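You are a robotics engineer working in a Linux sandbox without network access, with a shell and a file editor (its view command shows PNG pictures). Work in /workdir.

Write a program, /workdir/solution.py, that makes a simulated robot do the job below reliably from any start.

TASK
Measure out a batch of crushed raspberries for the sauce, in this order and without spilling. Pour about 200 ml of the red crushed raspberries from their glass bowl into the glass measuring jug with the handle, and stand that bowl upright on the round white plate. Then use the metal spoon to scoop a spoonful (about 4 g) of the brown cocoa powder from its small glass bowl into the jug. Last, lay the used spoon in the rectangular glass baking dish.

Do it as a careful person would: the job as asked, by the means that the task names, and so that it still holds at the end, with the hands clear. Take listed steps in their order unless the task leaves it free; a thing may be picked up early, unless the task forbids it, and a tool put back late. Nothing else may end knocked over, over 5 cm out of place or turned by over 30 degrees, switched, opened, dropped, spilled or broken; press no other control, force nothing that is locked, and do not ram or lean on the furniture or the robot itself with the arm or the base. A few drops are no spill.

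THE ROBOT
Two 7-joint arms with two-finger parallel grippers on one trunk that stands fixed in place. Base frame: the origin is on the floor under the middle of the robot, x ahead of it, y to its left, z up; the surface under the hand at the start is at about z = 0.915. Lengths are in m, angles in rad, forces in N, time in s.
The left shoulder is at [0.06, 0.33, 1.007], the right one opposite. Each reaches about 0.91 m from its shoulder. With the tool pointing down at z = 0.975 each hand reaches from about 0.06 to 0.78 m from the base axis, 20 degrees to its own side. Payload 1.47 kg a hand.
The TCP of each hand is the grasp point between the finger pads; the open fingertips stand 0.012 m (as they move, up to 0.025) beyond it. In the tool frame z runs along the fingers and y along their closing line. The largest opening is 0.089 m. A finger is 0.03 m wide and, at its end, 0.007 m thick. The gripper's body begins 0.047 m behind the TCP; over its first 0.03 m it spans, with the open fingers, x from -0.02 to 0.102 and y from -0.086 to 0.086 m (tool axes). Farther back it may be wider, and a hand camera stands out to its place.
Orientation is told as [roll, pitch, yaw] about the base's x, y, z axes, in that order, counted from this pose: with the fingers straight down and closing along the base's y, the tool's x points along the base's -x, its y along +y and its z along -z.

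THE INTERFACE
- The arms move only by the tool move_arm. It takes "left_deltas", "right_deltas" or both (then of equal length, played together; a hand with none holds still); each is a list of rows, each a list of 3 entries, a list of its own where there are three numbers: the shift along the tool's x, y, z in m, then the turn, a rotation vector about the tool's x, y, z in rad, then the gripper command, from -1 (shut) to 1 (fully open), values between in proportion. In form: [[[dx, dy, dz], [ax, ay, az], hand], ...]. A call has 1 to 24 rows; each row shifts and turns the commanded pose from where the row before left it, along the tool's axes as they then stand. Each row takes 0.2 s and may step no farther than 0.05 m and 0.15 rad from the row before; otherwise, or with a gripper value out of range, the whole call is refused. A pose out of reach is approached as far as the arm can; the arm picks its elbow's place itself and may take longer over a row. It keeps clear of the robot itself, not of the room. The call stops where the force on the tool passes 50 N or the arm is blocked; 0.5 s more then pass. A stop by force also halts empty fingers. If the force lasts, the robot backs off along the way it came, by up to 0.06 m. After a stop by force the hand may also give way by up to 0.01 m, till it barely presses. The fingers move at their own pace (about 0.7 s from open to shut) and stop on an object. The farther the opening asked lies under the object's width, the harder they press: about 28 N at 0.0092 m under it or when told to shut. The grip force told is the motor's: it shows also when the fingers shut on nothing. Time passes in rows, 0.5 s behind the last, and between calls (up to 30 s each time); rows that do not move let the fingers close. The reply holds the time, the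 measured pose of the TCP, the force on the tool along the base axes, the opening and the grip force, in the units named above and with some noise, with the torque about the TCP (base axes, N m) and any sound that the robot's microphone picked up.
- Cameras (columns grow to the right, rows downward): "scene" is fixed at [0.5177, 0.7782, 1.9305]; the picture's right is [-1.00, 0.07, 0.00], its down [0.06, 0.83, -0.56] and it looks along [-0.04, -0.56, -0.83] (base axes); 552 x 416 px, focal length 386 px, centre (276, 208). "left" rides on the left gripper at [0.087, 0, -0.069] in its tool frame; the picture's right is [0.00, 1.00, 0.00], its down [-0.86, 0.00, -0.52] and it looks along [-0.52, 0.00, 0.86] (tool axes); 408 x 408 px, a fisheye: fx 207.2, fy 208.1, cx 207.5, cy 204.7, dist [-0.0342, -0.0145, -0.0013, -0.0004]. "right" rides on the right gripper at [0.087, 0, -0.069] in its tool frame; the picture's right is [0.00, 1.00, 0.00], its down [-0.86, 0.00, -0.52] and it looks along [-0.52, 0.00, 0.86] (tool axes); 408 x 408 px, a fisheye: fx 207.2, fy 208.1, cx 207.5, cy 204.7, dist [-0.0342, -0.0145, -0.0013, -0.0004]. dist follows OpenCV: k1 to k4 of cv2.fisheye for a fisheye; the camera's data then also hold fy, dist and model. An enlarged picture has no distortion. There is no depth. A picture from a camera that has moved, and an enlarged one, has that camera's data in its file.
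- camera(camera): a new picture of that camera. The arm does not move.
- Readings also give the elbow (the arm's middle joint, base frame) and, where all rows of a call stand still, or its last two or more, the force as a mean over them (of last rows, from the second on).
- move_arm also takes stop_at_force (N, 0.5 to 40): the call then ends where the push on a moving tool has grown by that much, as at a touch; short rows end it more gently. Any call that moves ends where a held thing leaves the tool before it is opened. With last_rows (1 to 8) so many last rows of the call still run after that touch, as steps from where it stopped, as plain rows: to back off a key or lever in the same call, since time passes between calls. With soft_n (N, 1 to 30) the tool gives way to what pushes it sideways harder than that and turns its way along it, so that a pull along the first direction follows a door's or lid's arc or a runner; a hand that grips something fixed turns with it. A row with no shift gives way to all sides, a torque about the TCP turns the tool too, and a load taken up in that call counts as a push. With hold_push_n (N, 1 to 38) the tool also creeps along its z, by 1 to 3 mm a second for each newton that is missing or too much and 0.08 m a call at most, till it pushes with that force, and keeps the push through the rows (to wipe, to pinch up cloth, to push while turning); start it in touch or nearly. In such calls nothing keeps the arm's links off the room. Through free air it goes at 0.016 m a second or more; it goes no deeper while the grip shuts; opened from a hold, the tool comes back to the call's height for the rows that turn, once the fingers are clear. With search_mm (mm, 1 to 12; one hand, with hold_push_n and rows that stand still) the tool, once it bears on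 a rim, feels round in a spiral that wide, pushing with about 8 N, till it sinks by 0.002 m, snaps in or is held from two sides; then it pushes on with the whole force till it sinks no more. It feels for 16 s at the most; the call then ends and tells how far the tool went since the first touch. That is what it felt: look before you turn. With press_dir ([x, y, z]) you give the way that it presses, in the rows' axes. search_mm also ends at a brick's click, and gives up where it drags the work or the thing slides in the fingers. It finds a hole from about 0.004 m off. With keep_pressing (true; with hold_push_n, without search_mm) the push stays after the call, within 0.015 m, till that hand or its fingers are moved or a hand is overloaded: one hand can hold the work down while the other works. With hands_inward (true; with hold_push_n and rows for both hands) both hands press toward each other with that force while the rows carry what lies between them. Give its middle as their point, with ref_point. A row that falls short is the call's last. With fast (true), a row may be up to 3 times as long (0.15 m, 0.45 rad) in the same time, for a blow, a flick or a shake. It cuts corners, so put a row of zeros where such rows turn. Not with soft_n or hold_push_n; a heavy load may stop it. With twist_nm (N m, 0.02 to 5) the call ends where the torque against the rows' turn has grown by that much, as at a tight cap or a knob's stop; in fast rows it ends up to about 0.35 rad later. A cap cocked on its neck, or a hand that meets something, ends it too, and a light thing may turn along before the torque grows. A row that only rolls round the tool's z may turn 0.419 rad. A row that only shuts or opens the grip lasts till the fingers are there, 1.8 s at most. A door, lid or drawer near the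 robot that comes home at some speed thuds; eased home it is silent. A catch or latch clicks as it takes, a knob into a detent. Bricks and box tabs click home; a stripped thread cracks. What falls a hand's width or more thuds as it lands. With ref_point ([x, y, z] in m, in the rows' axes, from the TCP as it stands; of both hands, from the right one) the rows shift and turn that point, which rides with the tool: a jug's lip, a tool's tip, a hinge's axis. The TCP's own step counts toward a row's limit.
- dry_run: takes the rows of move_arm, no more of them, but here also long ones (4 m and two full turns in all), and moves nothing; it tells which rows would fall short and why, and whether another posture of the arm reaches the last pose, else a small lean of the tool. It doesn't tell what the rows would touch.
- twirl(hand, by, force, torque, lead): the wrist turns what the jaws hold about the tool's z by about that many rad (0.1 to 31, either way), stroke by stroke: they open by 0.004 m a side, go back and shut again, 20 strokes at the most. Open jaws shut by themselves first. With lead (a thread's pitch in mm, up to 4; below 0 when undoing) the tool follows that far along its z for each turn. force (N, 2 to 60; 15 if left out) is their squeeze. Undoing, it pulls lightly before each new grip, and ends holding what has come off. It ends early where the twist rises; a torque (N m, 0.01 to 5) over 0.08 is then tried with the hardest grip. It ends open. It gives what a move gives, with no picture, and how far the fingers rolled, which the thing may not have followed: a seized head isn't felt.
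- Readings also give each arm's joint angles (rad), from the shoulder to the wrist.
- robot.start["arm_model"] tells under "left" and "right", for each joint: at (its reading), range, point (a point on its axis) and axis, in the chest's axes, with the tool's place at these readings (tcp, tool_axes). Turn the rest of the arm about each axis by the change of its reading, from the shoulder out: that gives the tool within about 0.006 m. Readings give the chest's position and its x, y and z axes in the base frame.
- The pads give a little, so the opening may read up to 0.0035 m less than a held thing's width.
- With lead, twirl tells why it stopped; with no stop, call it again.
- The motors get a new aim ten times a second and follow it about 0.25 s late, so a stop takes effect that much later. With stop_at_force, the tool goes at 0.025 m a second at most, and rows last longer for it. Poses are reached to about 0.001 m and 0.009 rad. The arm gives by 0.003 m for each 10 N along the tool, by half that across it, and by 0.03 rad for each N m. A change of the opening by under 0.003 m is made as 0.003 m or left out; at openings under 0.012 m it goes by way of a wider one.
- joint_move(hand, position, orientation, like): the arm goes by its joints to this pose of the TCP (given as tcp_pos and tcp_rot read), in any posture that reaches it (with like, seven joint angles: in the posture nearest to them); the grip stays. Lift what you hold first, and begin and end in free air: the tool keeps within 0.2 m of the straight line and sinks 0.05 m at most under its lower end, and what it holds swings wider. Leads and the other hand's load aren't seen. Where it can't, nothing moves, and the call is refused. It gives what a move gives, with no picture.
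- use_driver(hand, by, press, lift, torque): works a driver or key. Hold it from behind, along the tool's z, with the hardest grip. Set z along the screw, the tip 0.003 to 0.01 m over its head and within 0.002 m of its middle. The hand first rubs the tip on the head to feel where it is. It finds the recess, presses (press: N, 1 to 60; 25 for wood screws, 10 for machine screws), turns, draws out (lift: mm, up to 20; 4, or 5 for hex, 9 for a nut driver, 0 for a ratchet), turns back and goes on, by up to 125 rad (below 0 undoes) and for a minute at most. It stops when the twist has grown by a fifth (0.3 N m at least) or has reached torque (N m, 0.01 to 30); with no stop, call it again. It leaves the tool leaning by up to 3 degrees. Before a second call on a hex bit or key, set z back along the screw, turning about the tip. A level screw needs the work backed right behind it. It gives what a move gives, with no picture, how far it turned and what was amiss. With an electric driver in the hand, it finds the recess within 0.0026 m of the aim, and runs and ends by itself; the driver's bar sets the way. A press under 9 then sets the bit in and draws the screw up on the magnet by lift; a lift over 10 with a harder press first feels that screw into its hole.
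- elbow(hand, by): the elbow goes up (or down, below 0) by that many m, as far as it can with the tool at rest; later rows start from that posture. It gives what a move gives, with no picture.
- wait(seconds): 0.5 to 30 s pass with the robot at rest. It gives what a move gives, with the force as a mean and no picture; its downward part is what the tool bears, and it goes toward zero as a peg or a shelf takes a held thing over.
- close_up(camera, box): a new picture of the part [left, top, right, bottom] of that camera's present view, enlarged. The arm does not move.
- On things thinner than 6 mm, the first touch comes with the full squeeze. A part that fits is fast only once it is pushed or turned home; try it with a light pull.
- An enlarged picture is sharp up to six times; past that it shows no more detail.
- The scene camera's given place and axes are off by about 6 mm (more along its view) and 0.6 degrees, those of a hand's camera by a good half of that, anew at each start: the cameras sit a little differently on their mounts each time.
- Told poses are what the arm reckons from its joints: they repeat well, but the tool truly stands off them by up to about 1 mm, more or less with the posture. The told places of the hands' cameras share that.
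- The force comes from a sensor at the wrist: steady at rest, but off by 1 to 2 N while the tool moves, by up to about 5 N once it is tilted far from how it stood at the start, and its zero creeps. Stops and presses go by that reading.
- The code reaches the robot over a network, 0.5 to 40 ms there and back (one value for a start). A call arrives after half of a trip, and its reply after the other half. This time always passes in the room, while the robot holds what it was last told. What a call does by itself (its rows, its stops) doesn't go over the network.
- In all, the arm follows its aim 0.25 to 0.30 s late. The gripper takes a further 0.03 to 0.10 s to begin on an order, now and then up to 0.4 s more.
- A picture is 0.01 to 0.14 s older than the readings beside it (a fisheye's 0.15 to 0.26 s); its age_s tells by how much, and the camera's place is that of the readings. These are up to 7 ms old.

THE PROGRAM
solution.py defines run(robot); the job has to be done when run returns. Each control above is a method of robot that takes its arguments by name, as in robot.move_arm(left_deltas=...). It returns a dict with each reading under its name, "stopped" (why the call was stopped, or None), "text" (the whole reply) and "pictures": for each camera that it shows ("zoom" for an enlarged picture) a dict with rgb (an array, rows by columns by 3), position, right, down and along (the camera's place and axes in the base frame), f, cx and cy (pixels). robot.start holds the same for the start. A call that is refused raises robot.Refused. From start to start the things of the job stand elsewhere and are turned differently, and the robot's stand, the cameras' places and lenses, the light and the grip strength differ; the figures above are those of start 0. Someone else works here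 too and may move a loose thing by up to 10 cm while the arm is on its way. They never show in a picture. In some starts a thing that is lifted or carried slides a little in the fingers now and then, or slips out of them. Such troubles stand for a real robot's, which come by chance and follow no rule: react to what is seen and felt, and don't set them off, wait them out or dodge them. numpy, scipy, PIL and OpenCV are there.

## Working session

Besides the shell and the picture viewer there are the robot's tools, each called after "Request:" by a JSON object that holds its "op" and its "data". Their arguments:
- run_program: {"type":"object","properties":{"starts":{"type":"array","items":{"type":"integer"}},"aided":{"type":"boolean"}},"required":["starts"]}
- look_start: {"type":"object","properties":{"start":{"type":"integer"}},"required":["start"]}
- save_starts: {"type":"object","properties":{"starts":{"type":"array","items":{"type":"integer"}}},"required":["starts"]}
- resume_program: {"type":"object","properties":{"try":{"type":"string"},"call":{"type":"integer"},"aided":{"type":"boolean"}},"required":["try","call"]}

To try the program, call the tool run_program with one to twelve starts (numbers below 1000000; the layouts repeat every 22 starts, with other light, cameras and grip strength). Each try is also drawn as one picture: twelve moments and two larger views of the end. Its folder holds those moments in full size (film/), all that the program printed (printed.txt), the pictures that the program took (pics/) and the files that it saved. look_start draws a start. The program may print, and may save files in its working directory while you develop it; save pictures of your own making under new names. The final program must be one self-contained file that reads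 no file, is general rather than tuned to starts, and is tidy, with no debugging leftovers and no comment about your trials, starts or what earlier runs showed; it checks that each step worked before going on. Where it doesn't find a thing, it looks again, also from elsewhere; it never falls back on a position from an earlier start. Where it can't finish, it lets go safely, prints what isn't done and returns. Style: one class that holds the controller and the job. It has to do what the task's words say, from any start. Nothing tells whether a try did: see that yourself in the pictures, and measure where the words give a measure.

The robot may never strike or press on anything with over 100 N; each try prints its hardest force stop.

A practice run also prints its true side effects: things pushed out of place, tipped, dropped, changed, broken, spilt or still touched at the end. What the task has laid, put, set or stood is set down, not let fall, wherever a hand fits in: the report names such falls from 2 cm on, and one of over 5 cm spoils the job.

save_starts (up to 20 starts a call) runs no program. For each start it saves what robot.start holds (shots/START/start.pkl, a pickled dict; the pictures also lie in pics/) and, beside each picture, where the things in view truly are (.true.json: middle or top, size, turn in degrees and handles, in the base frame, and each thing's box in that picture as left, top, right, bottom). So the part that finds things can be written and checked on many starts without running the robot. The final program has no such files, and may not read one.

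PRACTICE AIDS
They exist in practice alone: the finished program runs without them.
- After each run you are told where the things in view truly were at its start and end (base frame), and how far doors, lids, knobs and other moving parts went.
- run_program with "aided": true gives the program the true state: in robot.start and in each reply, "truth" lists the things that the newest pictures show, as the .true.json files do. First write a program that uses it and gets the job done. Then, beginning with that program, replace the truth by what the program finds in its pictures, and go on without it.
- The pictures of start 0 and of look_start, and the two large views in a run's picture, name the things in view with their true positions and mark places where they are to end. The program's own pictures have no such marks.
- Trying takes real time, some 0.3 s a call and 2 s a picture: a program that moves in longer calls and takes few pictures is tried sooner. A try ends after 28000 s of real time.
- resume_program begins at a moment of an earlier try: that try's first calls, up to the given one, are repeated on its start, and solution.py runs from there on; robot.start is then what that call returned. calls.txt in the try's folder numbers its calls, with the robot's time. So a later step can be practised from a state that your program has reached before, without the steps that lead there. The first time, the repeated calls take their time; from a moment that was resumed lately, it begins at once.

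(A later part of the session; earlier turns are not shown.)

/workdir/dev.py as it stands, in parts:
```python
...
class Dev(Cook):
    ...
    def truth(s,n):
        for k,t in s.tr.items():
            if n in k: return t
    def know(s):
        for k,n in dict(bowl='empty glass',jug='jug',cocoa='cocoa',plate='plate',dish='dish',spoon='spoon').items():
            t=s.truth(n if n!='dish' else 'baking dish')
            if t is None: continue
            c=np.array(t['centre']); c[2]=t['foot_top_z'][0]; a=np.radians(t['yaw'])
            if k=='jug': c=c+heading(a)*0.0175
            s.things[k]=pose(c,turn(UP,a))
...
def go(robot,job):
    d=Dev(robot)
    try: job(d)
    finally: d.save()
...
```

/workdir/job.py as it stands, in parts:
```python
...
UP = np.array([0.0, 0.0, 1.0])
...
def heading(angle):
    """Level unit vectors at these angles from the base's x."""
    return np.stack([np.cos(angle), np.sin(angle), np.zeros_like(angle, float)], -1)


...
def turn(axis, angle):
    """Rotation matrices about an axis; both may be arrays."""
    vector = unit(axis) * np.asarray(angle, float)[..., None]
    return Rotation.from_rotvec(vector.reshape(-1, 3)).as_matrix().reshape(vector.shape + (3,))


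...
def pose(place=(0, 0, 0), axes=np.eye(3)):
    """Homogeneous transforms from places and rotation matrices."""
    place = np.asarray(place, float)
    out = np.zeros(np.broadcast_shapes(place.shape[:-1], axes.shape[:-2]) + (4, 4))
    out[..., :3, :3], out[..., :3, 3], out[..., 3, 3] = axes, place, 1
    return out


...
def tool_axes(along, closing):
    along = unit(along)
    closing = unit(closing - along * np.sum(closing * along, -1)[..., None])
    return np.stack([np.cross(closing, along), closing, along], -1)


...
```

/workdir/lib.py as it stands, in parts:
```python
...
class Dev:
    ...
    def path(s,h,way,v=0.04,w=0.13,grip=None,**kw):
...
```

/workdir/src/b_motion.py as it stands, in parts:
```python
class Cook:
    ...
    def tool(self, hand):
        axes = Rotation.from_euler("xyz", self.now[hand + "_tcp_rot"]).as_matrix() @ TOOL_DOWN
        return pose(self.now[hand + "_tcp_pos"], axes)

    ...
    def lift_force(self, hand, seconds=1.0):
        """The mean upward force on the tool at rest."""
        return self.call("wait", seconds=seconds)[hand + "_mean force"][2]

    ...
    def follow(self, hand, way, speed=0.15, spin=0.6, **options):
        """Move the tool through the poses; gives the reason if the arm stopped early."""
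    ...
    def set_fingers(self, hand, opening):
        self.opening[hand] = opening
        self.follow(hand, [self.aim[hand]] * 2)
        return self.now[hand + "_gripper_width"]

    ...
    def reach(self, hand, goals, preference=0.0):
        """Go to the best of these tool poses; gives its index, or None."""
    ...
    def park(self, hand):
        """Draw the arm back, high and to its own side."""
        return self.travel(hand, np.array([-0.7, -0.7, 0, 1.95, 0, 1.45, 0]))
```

View /workdir/view/a.png

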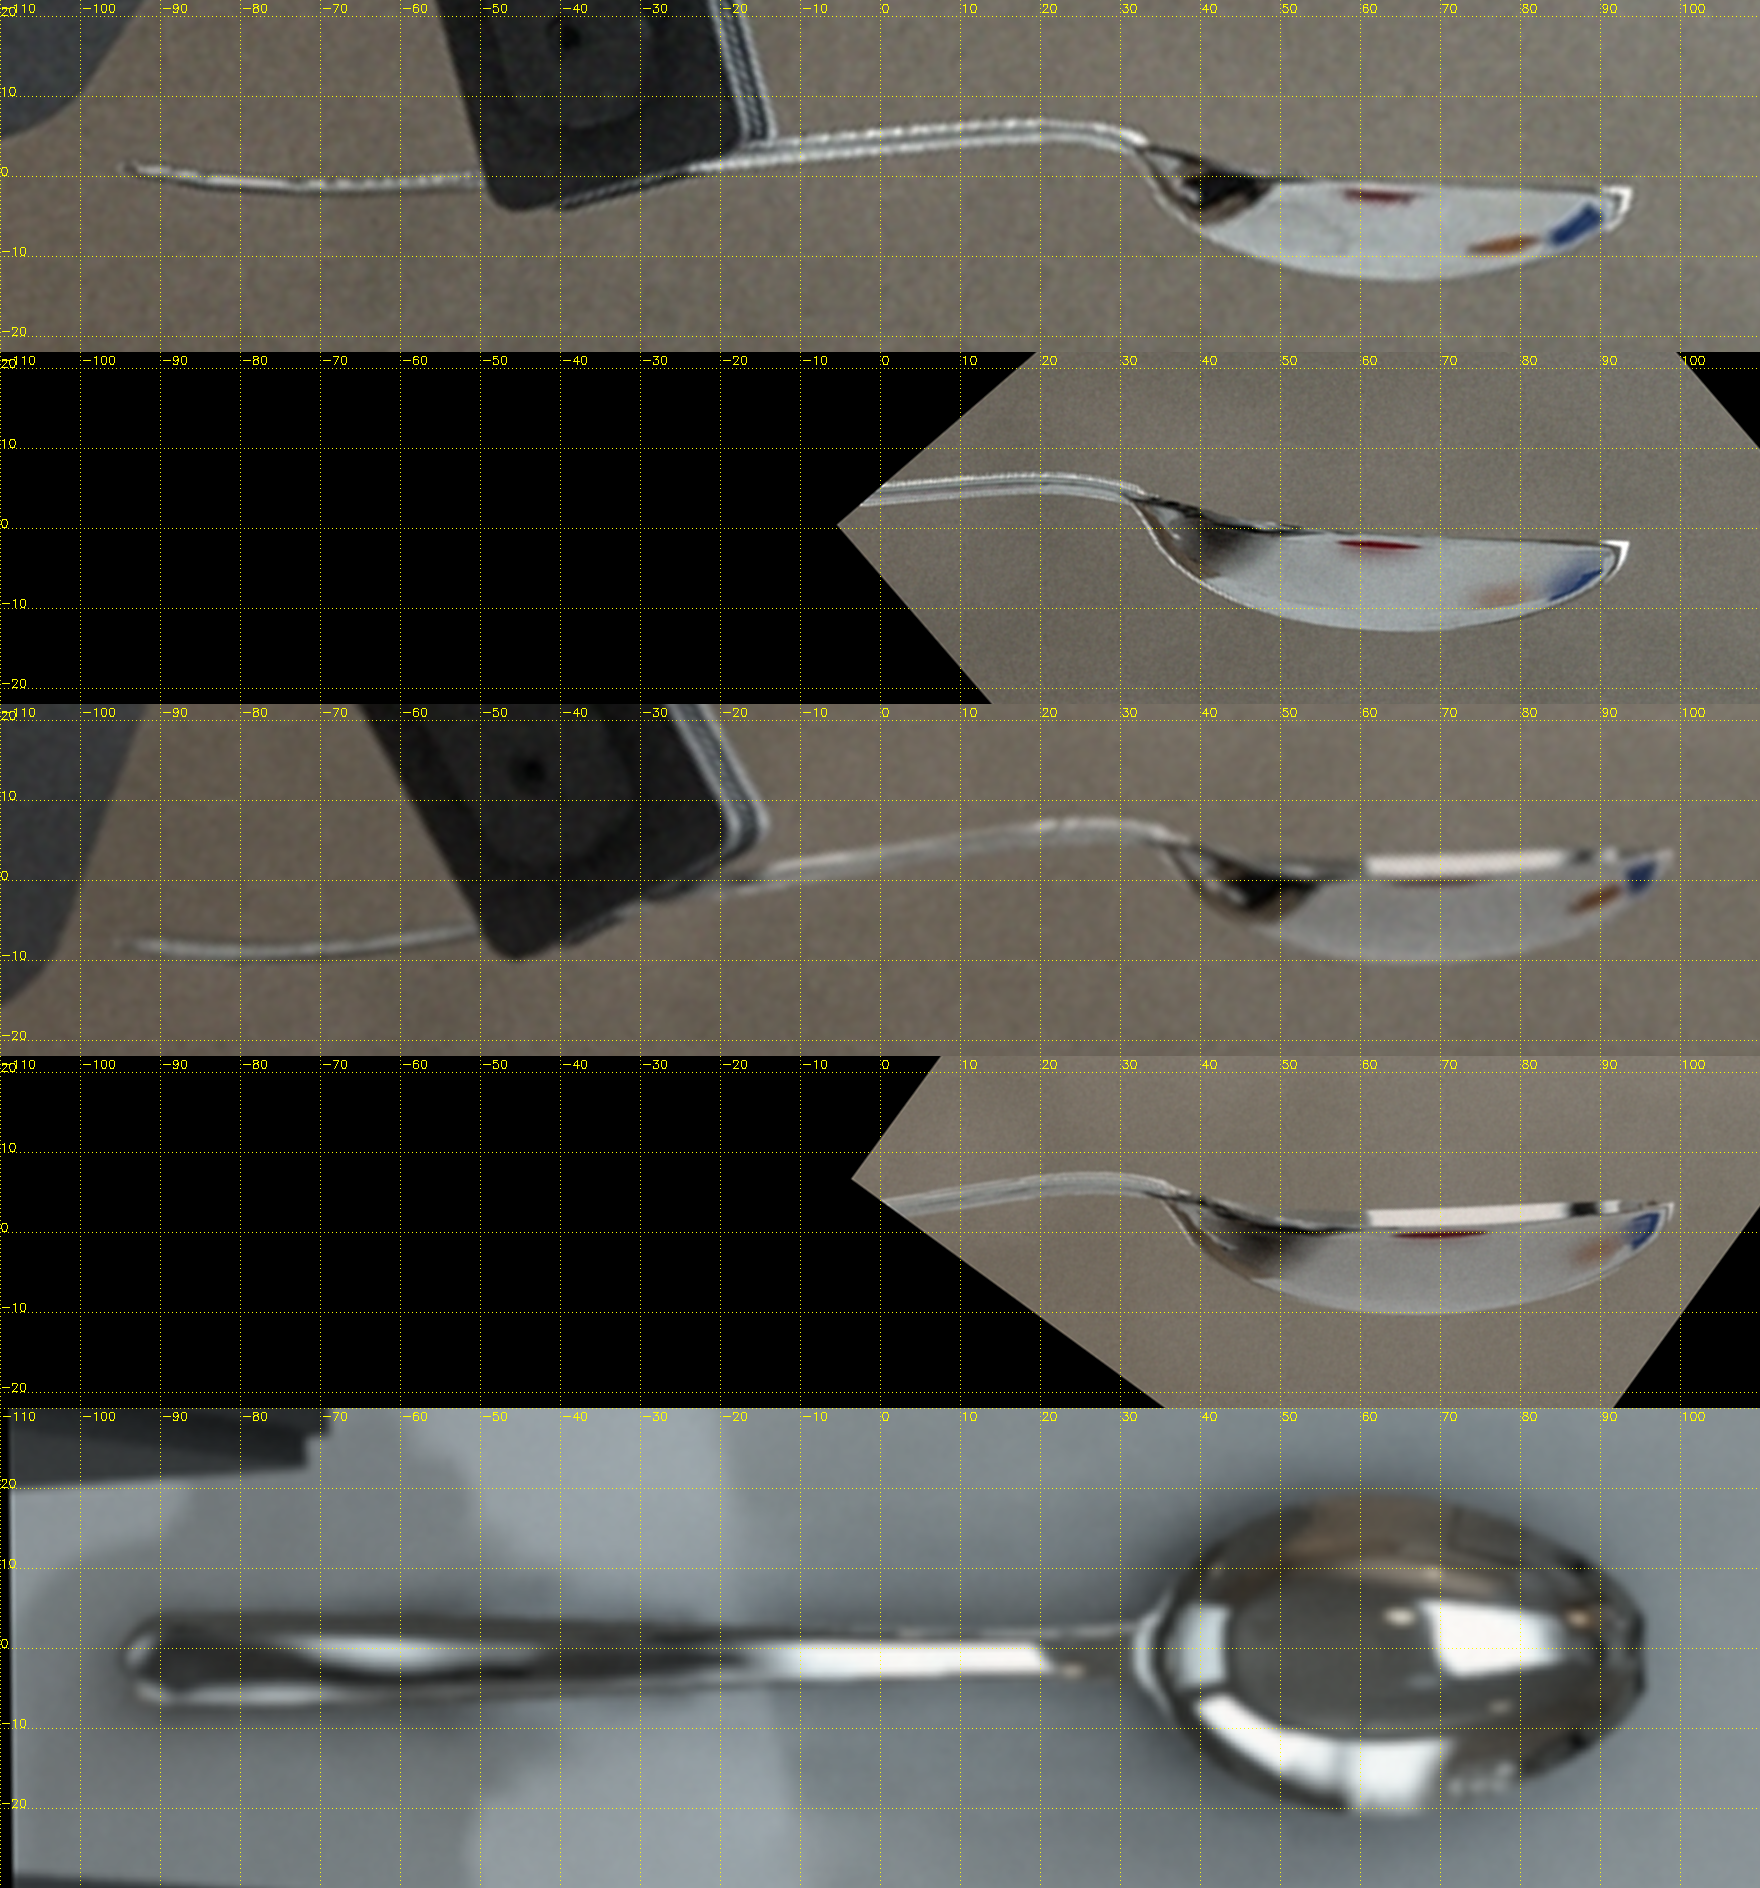

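```bash
cd /workdir; cat >> dev.py <<'E'
def spoon_str(t):
    c=np.array(t['centre']); h=np.array(t['handles'][0]); ft=t['foot_top_z']
    return f"c={c} yaw={t['yaw']} tilt={t['tilt']} pitch~{np.degrees(np.arcsin(np.clip((h[2]+0.001-c[2])/0.0265,-1,1))):.0f} ext={ft[1]-ft[0]:.3f}"
E
cat > solution.py <<'E'
import sys; sys.path.insert(0,'/workdir')
from dev import *
def run(robot): go(robot,job)
def job(d):
    d.know()
    h='right'
    d.park('left')
    for k,(lean,back) in enumerate([(0,0.0),(0,0.015),(0,0.026),(0,0.04),(10,0.01),(10,0.026),(25,0.0),(25,0.015),(25,0.026)]):
        t=d.truth('spoon'); S=np.array(t['centre']); u=heading(np.radians(t['yaw']))
        print('=====',lean,back)
        lean=np.radians(lean); z=-UP*np.cos(lean)+u*np.sin(lean); R=tool_axes(z,np.cross(-UP,u))
        d.set_fingers(h,0.025)
        G=S-u*back-u*0.025*np.sin(lean); G[2]=0.947
        if k==0: d.reach(h,pose(G+UP*0.06,R))
        d.follow(h,[pose(G+UP*0.02,R),pose(G,R)],speed=0.08); d.follow(h,[pose(G-UP*0.012,R)],speed=0.01,stop_at_force=3); G=d.tool(h)[:3,3]
        d.set_fingers(h,0)
        d.follow(h,[pose(G+UP*0.04,R)],speed=0.05); print('lift',d.now[h+'_gripper_width'],d.now[h+'_gripper_force'],spoon_str(d.truth('spoon')))
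        ax=np.cross(UP,u); Q=turn(ax,np.radians(14)); H=S+u*0.063-UP*0.009
        T0=pose(H,Q)@pose(-H)@pose(G,R)
        d.follow(h,[pose(UP*0.006)@T0],speed=0.05); f0=d.lift_force(h); o=[]
        for dz in (0,0.002,0.004,0.007,0.01,0.014):
            d.follow(h,[pose(-UP*dz)@T0],speed=0.01); o.append((round(d.lift_force(h,0.6)-f0,2),d.truth('spoon')['tilt']))
        print(o)
        d.follow(h,[pose(UP*0.03)@T0,pose(G+UP*0.03,R)],speed=0.05); print('after',spoon_str(d.truth('spoon')))
        d.follow(h,[pose(G+UP*0.003,R)],speed=0.05); d.set_fingers(h,0.025); d.follow(h,[pose(G+UP*0.03,R)])
E
```

```text
(no output)
```

Request:
{"op": "run_program", "data": {"starts": [42,8], "aided": true}}

```text
start 42: the program ran to its end; ended at 250 s after 212 calls; force stops 0; side effects: none; picture: runs/012_start42/film.png
truly, at the start (base frame, m): empty glass bowl middle [0.55, 0.05, 0.955], turned 90.0 degrees; glass measuring jug middle [0.459, -0.178, 0.972], turned 87.0 degrees; side plate middle [0.774, -0.011, 0.925], turned 174.0 degrees; spoon middle [0.644, -0.384, 0.924], turned -89.0 degrees; small bowl of cocoa middle [0.692, -0.194, 0.94], turned -2.0 degrees; glass baking dish middle [0.633, 0.328, 0.941], turned -172.0 degrees
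truly, at the end (base frame, m): empty glass bowl middle [0.55, 0.05, 0.955], turned 90.0 degrees; glass measuring jug middle [0.459, -0.178, 0.972], turned 87.0 degrees; side plate middle [0.774, -0.011, 0.925], turned 174.0 degrees; spoon middle [0.594, -0.463, 0.924], turned -91.0 degrees; small bowl of cocoa middle [0.692, -0.194, 0.94], turned -2.0 degrees; glass baking dish middle [0.633, 0.328, 0.941], turned -172.0 degrees; bowl drawer middle [0.594, -0.305, 0.778], slid to 0.0 (shut 0.0, open 0.39); rechargeable work lamp middle [0.825, -0.513, 1.146], turned 90.0 degrees; dish cloth middle [0.873, -0.288, 0.918], its own corners [[0.984, -0.402, 0.92], [0.989, -0.184, 0.918], [0.769, -0.178, 0.918], [0.764, -0.396, 0.918]], 100% lying open; colander middle [0.05, 0.73, 0.992], turned 90.0 degrees
truly, parts that move: bowl drawer slides from 0 (shut) to 390 (open) mm: 0 at the start, 0 to 0 on the way, 0 at the end
se now lies on the row's lin
lift 0.0104 20.1 c=[ 0.596 -0.464  0.963] yaw=-91.0 tilt=3 pitch~2 ext=0.020
[(0.73, 14), (0.4, 13), (0.23, 12), (0.57, 10), (0.69, 9), (0.16, 7)]
after c=[ 0.596 -0.464  0.959] yaw=-90.0 tilt=9 pitch~-7 ext=0.048
===== 0 0.04
   STOP move_arm stopped in row 5 (right hand): the force on the tool changed by as much as was asked; the commanded pose now lies on the row's lin
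lift 0.0112 20.3 c=[ 0.595 -0.465  0.963] yaw=-91.0 tilt=3 pitch~2 ext=0.022
[(0.07, 14), (0.74, 13), (0.7, 12), (0.7, 11), (0.93, 9), (0.63, 8)]
after c=[ 0.596 -0.464  0.961] yaw=-91.0 tilt=8 pitch~-4 ext=0.043
===== 10 0.01
   STOP move_arm stopped in row 4 (right hand): the force on the tool changed by as much as was asked; the commanded pose now lies on the row's lin
lift 0.0092 19.9 c=[ 0.595 -0.465  0.964] yaw=-91.0 tilt=3 pitch~0 ext=0.021
[(1.12, 14), (0.91, 12), (0.89, 11), (0.51, 9), (0.59, 8), (0.98, 5)]
after c=[ 0.595 -0.464  0.958] yaw=-91.0 tilt=10 pitch~-7 ext=0.049
===== 10 0.026
   STOP move_arm stopped in row 5 (right hand): the force on the tool changed by as much as was asked; the commanded pose now lies on the row's lin
lift 0.0104 19.7 c=[ 0.595 -0.463  0.964] yaw=-91.0 tilt=1 pitch~0 ext=0.019
[(0.28, 13), (0.33, 12), (0.49, 11), (0.66, 10), (0.36, 8), (0.4, 6)]
after c=[ 0.595 -0.462  0.959] yaw=-91.0 tilt=8 pitch~-7 ext=0.045
===== 25 0.0
   STOP move_arm stopped in row 4 (right hand): the force on the tool changed by as much as was asked; the commanded pose now lies on the row's lin
lift 0.0084 19.4 c=[ 0.594 -0.463  0.964] yaw=-91.0 tilt=0 pitch~2 ext=0.018
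[(0.95, 13), (0.84, 12), (0.84, 11), (0.62, 8), (0.24, 7), (0.61, 4)]
after c=[ 0.595 -0.464  0.956] yaw=-91.0 tilt=11 pitch~-9 ext=0.054
===== 25 0.015
   STOP move_arm stopped in row 4 (right hand): the force on the tool changed by as much as was asked; the commanded pose now lies on the row's lin
lift 0.0096 19.9 c=[ 0.594 -0.463  0.964] yaw=-91.0 tilt=0 pitch~0 ext=0.018
[(0.41, 13), (0.25, 12), (0.61, 11), (0.6, 9), (0.81, 8), (0.54, 5)]
after c=[ 0.595 -0.463  0.958] yaw=-91.0 tilt=9 pitch~-7 ext=0.047
===== 25 0.026
   STOP move_arm stopped in row 3 (right hand): the force on the tool changed by as much as was asked; the commanded pose now lies on the row's lin
lift 0.0104 20.1 c=[ 0.594 -0.463  0.964] yaw=-91.0 tilt=3 pitch~2 ext=0.022
[(0.89, 13), (0.79, 12), (0.75, 11), (0.37, 10), (0.91, 8), (1.2, 6)]
after c=[ 0.594 -0.463  0.96 ] yaw=-91.0 tilt=9 pitch~-9 ext=0.047

start 8: the program ran to its end; ended at 252 s after 212 calls; force stops 0; side effects: none; picture: runs/012_start8/film.png
truly, at the start (base frame, m): empty glass bowl middle [0.55, 0.05, 0.955], turned 90.0 degrees; glass measuring jug middle [0.463, -0.261, 0.972], turned -120.0 degrees; side plate middle [0.806, 0.001, 0.925], turned 91.0 degrees; spoon middle [0.628, -0.439, 0.924], turned -89.0 degrees; small bowl of cocoa middle [0.685, -0.254, 0.94], turned -82.0 degrees; glass baking dish middle [0.491, 0.365, 0.941], turned 88.0 degrees
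truly, at the end (base frame, m): empty glass bowl middle [0.55, 0.05, 0.955], turned 90.0 degrees; glass measuring jug middle [0.463, -0.261, 0.972], turned -120.0 degrees; side plate middle [0.806, 0.001, 0.925], turned 91.0 degrees; spoon middle [0.63, -0.438, 0.924], turned -88.0 degrees; small bowl of cocoa middle [0.685, -0.254, 0.94], turned -82.0 degrees; glass baking dish middle [0.491, 0.365, 0.941], turned 88.0 degrees; bowl drawer middle [0.594, -0.305, 0.778], slid to 0.0 (shut 0.0, open 0.39); rechargeable work lamp middle [0.825, -0.513, 1.146], turned 90.0 degrees; dish cloth middle [0.873, -0.288, 0.918], its own corners [[0.984, -0.402, 0.92], [0.989, -0.184, 0.918], [0.769, -0.178, 0.918], [0.764, -0.396, 0.918]], 100% lying open; work lamp button middle [0.895, -0.535, 0.935], slid to -0.0 (shut 0.0, open 0.002); colander middle [0.05, 0.73, 0.992], turned 90.0 degrees
truly, parts that move: bowl drawer slides from 0 (shut) to 390 (open) mm: 0 at the start, 0 to 0 on the way, 0 at the end; work lamp button slides from 0 (shut) to 2 (open) mm: -0 at the start, -0 to -0 on the way, -0 at the end
w lies on the row's lin
lift 0.0105 27.7 c=[ 0.627 -0.438  0.963] yaw=-89.0 tilt=1 pitch~2 ext=0.019
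[(1.11, 14), (0.98, 13), (1.28, 11), (1.09, 10), (0.91, 8), (1.27, 6)]
after c=[ 0.628 -0.439  0.959] yaw=-89.0 tilt=8 pitch~-7 ext=0.044
===== 0 0.04
   STOP move_arm stopped in row 6 (right hand): the force on the tool changed by as much as was asked; the commanded pose now lies on the row's lin
lift 0.0112 28.0 c=[ 0.629 -0.439  0.963] yaw=-89.0 tilt=0 pitch~2 ext=0.018
[(0.7, 13), (1.05, 12), (0.94, 11), (0.82, 10), (1.11, 9), (0.77, 7)]
after c=[ 0.629 -0.439  0.961] yaw=-89.0 tilt=7 pitch~-4 ext=0.041
===== 10 0.01
   STOP move_arm stopped in row 5 (right hand): the force on the tool changed by as much as was asked; the commanded pose now lies on the row's lin
lift 0.0092 28.1 c=[ 0.63  -0.439  0.964] yaw=-89.0 tilt=1 pitch~2 ext=0.019
[(0.42, 13), (1.25, 12), (1.24, 11), (1.09, 9), (1.04, 7), (1.33, 5)]
after c=[ 0.63  -0.439  0.957] yaw=-89.0 tilt=9 pitch~-7 ext=0.047
===== 10 0.026
   STOP move_arm stopped in row 5 (right hand): the force on the tool changed by as much as was asked; the commanded pose now lies on the row's lin
lift 0.0105 28.3 c=[ 0.63  -0.439  0.964] yaw=-89.0 tilt=0 pitch~0 ext=0.018
[(1.08, 13), (1.24, 12), (1.15, 11), (0.72, 10), (1.28, 8), (0.19, 6)]
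after c=[ 0.631 -0.439  0.96 ] yaw=-89.0 tilt=8 pitch~-7 ext=0.046
===== 25 0.0
   STOP move_arm stopped in row 3 (right hand): the force on the tool changed by as much as was asked; the commanded pose now lies on the row's lin
lift 0.0085 28.0 c=[ 0.63  -0.439  0.964] yaw=-89.0 tilt=4 pitch~0 ext=0.021
[(1.33, 13), (1.31, 12), (1.43, 11), (1.28, 9), (1.05, 7), (1.33, 5)]
after c=[ 0.63  -0.44   0.957] yaw=-90.0 tilt=10 pitch~-9 ext=0.052
===== 25 0.015
   STOP move_arm stopped in row 4 (right hand): the force on the tool changed by as much as was asked; the commanded pose now lies on the row's lin
lift 0.0095 27.9 c=[ 0.63  -0.439  0.964] yaw=-89.0 tilt=1 pitch~0 ext=0.020
[(0.48, 13), (1.44, 12), (1.09, 11), (1.16, 10), (1.06, 8), (1.02, 6)]
after c=[ 0.631 -0.439  0.958] yaw=-89.0 tilt=9 pitch~-7 ext=0.048
===== 25 0.026
   STOP move_arm stopped in row 3 (right hand): the force on the tool changed by as much as was asked; the commanded pose now lies on the row's lin
lift 0.0105 28.1 c=[ 0.63  -0.438  0.964] yaw=-89.0 tilt=3 pitch~0 ext=0.020
[(0.59, 13), (0.83, 13), (0.89, 12), (1.24, 10), (0.83, 9), (0.48, 7)]
after c=[ 0.63  -0.438  0.959] yaw=-88.0 tilt=8 pitch~-7 ext=0.046
```

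```bash
cd /workdir; for R in $(ls -d runs/* | tail -2); do  cat $R/printed.txt | grep -v "changed by as much" | cut -c1-170; done
```

```text
===== 0 0.0
lift 0.0 16.2 c=[ 0.596 -0.464  0.924] yaw=-91.0 tilt=4 pitch~0 ext=0.020
[(0.16, 4), (-0.28, 4), (0.17, 4), (0.0, 4), (-0.07, 4), (2.52, 4)]
after c=[ 0.596 -0.464  0.924] yaw=-91.0 tilt=4 pitch~0 ext=0.020
===== 0 0.015
lift 0.0096 20.1 c=[ 0.596 -0.464  0.963] yaw=-92.0 tilt=4 pitch~2 ext=0.021
[(1.04, 13), (0.8, 12), (0.85, 11), (0.79, 10), (0.89, 8), (0.79, 6)]
after c=[ 0.596 -0.464  0.958] yaw=-91.0 tilt=9 pitch~-7 ext=0.048
===== 0 0.026
lift 0.0104 20.1 c=[ 0.596 -0.464  0.963] yaw=-91.0 tilt=3 pitch~2 ext=0.020
[(0.73, 14), (0.4, 13), (0.23, 12), (0.57, 10), (0.69, 9), (0.16, 7)]
after c=[ 0.596 -0.464  0.959] yaw=-90.0 tilt=9 pitch~-7 ext=0.048
===== 0 0.04
lift 0.0112 20.3 c=[ 0.595 -0.465  0.963] yaw=-91.0 tilt=3 pitch~2 ext=0.022
[(0.07, 14), (0.74, 13), (0.7, 12), (0.7, 11), (0.93, 9), (0.63, 8)]
after c=[ 0.596 -0.464  0.961] yaw=-91.0 tilt=8 pitch~-4 ext=0.043
===== 10 0.01
lift 0.0092 19.9 c=[ 0.595 -0.465  0.964] yaw=-91.0 tilt=3 pitch~0 ext=0.021
[(1.12, 14), (0.91, 12), (0.89, 11), (0.51, 9), (0.59, 8), (0.98, 5)]
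after c=[ 0.595 -0.464  0.958] yaw=-91.0 tilt=10 pitch~-7 ext=0.049
===== 10 0.026
lift 0.0104 19.7 c=[ 0.595 -0.463  0.964] yaw=-91.0 tilt=1 pitch~0 ext=0.019
[(0.28, 13), (0.33, 12), (0.49, 11), (0.66, 10), (0.36, 8), (0.4, 6)]
after c=[ 0.595 -0.462  0.959] yaw=-91.0 tilt=8 pitch~-7 ext=0.045
===== 25 0.0
lift 0.0084 19.4 c=[ 0.594 -0.463  0.964] yaw=-91.0 tilt=0 pitch~2 ext=0.018
[(0.95, 13), (0.84, 12), (0.84, 11), (0.62, 8), (0.24, 7), (0.61, 4)]
after c=[ 0.595 -0.464  0.956] yaw=-91.0 tilt=11 pitch~-9 ext=0.054
===== 25 0.015
lift 0.0096 19.9 c=[ 0.594 -0.463  0.964] yaw=-91.0 tilt=0 pitch~0 ext=0.018
[(0.41, 13), (0.25, 12), (0.61, 11), (0.6, 9), (0.81, 8), (0.54, 5)]
after c=[ 0.595 -0.463  0.958] yaw=-91.0 tilt=9 pitch~-7 ext=0.047
===== 25 0.026
lift 0.0104 20.1 c=[ 0.594 -0.463  0.964] yaw=-91.0 tilt=3 pitch~2 ext=0.022
[(0.89, 13), (0.79, 12), (0.75, 11), (0.37, 10), (0.91, 8), (1.2, 6)]
after c=[ 0.594 -0.463  0.96 ] yaw=-91.0 tilt=9 pitch~-9 ext=0.047
===== 0 0.0
lift 0.0082 27.8 c=[ 0.628 -0.439  0.964] yaw=-89.0 tilt=2 pitch~0 ext=0.019
[(1.46, 13), (1.31, 12), (1.5, 11), (0.99, 8), (1.01, 6), (4.09, 5)]
after c=[ 0.628 -0.439  0.956] yaw=-89.0 tilt=9 pitch~-7 ext=0.048
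===== 0 0.015
lift 0.0092 28.0 c=[ 0.628 -0.439  0.964] yaw=-90.0 tilt=0 pitch~2 ext=0.018
[(0.54, 13), (1.16, 12), (1.35, 11), (0.82, 9), (1.38, 7), (1.17, 5)]
after c=[ 0.628 -0.44   0.959] yaw=-89.0 tilt=9 pitch~-9 ext=0.046
===== 0 0.026
lift 0.0105 27.7 c=[ 0.627 -0.438  0.963] yaw=-89.0 tilt=1 pitch~2 ext=0.019
[(1.11, 14), (0.98, 13), (1.28, 11), (1.09, 10), (0.91, 8), (1.27, 6)]
after c=[ 0.628 -0.439  0.959] yaw=-89.0 tilt=8 pitch~-7 ext=0.044
===== 0 0.04
lift 0.0112 28.0 c=[ 0.629 -0.439  0.963] yaw=-89.0 tilt=0 pitch~2 ext=0.018
[(0.7, 13), (1.05, 12), (0.94, 11), (0.82, 10), (1.11, 9), (0.77, 7)]
after c=[ 0.629 -0.439  0.961] yaw=-89.0 tilt=7 pitch~-4 ext=0.041
===== 10 0.01
lift 0.0092 28.1 c=[ 0.63  -0.439  0.964] yaw=-89.0 tilt=1 pitch~2 ext=0.019
[(0.42, 13), (1.25, 12), (1.24, 11), (1.09, 9), (1.04, 7), (1.33, 5)]
after c=[ 0.63  -0.439  0.957] yaw=-89.0 tilt=9 pitch~-7 ext=0.047
===== 10 0.026
lift 0.0105 28.3 c=[ 0.63  -0.439  0.964] yaw=-89.0 tilt=0 pitch~0 ext=0.018
[(1.08, 13), (1.24, 12), (1.15, 11), (0.72, 10), (1.28, 8), (0.19, 6)]
after c=[ 0.631 -0.439  0.96 ] yaw=-89.0 tilt=8 pitch~-7 ext=0.046
===== 25 0.0
lift 0.0085 28.0 c=[ 0.63  -0.439  0.964] yaw=-89.0 tilt=4 pitch~0 ext=0.021
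[(1.33, 13), (1.31, 12), (1.43, 11), (1.28, 9), (1.05, 7), (1.33, 5)]
after c=[ 0.63  -0.44   0.957] yaw=-90.0 tilt=10 pitch~-9 ext=0.052
===== 25 0.015
lift 0.0095 27.9 c=[ 0.63  -0.439  0.964] yaw=-89.0 tilt=1 pitch~0 ext=0.020
[(0.48, 13), (1.44, 12), (1.09, 11), (1.16, 10), (1.06, 8), (1.02, 6)]
after c=[ 0.631 -0.439  0.958] yaw=-89.0 tilt=9 pitch~-7 ext=0.048
===== 25 0.026
lift 0.0105 28.1 c=[ 0.63  -0.438  0.964] yaw=-89.0 tilt=3 pitch~0 ext=0.020
[(0.59, 13), (0.83, 13), (0.89, 12), (1.24, 10), (0.83, 9), (0.48, 7)]
after c=[ 0.63  -0.438  0.959] yaw=-88.0 tilt=8 pitch~-7 ext=0.046
```

```bash
cd /workdir; ls; cat src/a_head.py
```

```text
__pycache__
build.sh
dev.py
job.py
kin.py
lib.py
pics
runs
shots
solution.py
src
start0
tools
view
"""Pour 200 ml of raspberries into the jug, add a spoonful of cocoa, and put bowl and spoon away."""
import cv2
import numpy as np
from scipy import ndimage
from scipy.optimize import least_squares
from scipy.spatial.transform import Rotation

HANDS = ("left", "right")
UP = np.array([0.0, 0.0, 1.0])
TOOL_DOWN = np.diag([-1.0, 1.0, -1.0])
COUNTER = 0.915

# Sizes of the round things: radius and height of the rim.
ROUND = {"bowl": (0.0875, 0.079), "jug": (0.074, 0.115), "cocoa": (0.048, 0.051), "plate": (0.099, 0.020)}
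DISH_HALF, DISH_HEIGHT = (0.195, 0.12), 0.052

# The hand's camera in the tool frame: place, and the picture's right, down and view axes as columns.
LENS = np.array([0.0875, 0.0, -0.0694])
LENS_AXES = np.array([[0.0, -0.8566, -0.516], [1.0, 0.0, 0.0], [0.0, -0.516, 0.8566]])

# Balls (x, y, z, radius in the tool frame) that cover the gripper's body, its camera and the wrist.
HAND_BALLS = np.array([[0, y, -0.067, 0.022] for y in (-0.05, -0.025, 0, 0.025, 0.05)]
                      + [[0, y, -0.11, 0.038] for y in (-0.025, 0.025)]
                      + [[-0.035, 0, -0.115, 0.026], [0.087, 0, -0.076, 0.028], [0.05, 0, -0.11, 0.018],
                         [0, 0, -0.16, 0.045], [0, 0, -0.21, 0.05], [0, 0, -0.26, 0.058]])


def length(v):
    return np.linalg.norm(v, axis=-1)


def unit(v):
    v = np.asarray(v, float)
    return v / np.maximum(length(v), 1e-12)[..., None]


def heading(angle):
    """Level unit vectors at these angles from the base's x."""
    return np.stack([np.cos(angle), np.sin(angle), np.zeros_like(angle, float)], -1)


def bearing(v):
    return np.arctan2(v[..., 1], v[..., 0])


def wrap(angle):
    return (angle + np.pi) % (2 * np.pi) - np.pi


def turn(axis, angle):
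    """Rotation matrices about an axis; both may be arrays."""
    vector = unit(axis) * np.asarray(angle, float)[..., None]
    return Rotation.from_rotvec(vector.reshape(-1, 3)).as_matrix().reshape(vector.shape + (3,))


def turn_vector(matrix):
    return Rotation.from_matrix(matrix.reshape(-1, 3, 3)).as_rotvec().reshape(matrix.shape[:-1])


def pose(place=(0, 0, 0), axes=np.eye(3)):
    """Homogeneous transforms from places and rotation matrices."""
    place = np.asarray(place, float)
    out = np.zeros(np.broadcast_shapes(place.shape[:-1], axes.shape[:-2]) + (4, 4))
    out[..., :3, :3], out[..., :3, 3], out[..., 3, 3] = axes, place, 1
    return out


def moved(frame, points):
    """Points given in a frame, expressed in that frame's parent."""
    return np.asarray(points) @ np.swapaxes(frame[..., :3, :3], -1, -2) + (
        frame[..., None, :3, 3] if np.ndim(points) > 1 else frame[..., :3, 3])


def between(a, b, share):
    """The pose that lies this share of the way from a to b."""
    vector = turn_vector(b[..., :3, :3] @ np.swapaxes(a[..., :3, :3], -1, -2))
    return pose(a[..., :3, 3] + share * (b[..., :3, 3] - a[..., :3, 3]),
                turn(vector, share * length(vector)) @ a[..., :3, :3])


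def tool_axes(along, closing):
    along = unit(along)
    closing = unit(closing - along * np.sum(closing * along, -1)[..., None])
    return np.stack([np.cross(closing, along), closing, along], -1)


def project(picture, points):
    """Pixels at which points of the base frame appear."""
    offset = np.asarray(points, float) - picture["position"]
    x, y, z = offset @ picture["right"], offset @ picture["down"], offset @ picture["along"]
    if picture.get("model") == "fisheye":
        radius = np.hypot(x, y) + 1e-12
        angle = np.minimum(np.arctan2(radius, z), 1.4)
        scale = angle * np.polyval([*picture["dist"][::-1], 1], angle ** 2) / radius
    else:
        scale = 1 / np.maximum(z, 1e-4)
    return np.stack([picture["cx"] + picture["f"] * x * scale,
                     picture["cy"] + picture.get("fy", picture["f"]) * y * scale], -1)


def rays(picture, pixels):
    pixels = np.asarray(pixels, float)
    x = (pixels[..., 0] - picture["cx"]) / picture["f"]
    y = (pixels[..., 1] - picture["cy"]) / picture.get("fy", picture["f"])
    z = np.ones_like(x)
    if picture.get("model") == "fisheye":
        bent = np.clip(np.hypot(x, y), 1e-9, 1.2)
        angle = bent
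        for _ in range(10):
            angle = bent / np.polyval([*picture["dist"][::-1], 1], angle ** 2)
        z = np.hypot(x, y) / np.tan(angle)
    return unit(x[..., None] * picture["right"] + y[..., None] * picture["down"] + z[..., None] * picture["along"])


def on_level(picture, pixels, height):
    """Where the rays of these pixels meet a level plane."""
    ray = rays(picture, pixels)
    return picture["position"] + ray * ((height - picture["position"][2]) / np.minimum(ray[..., 2], -1e-3))[..., None]
```

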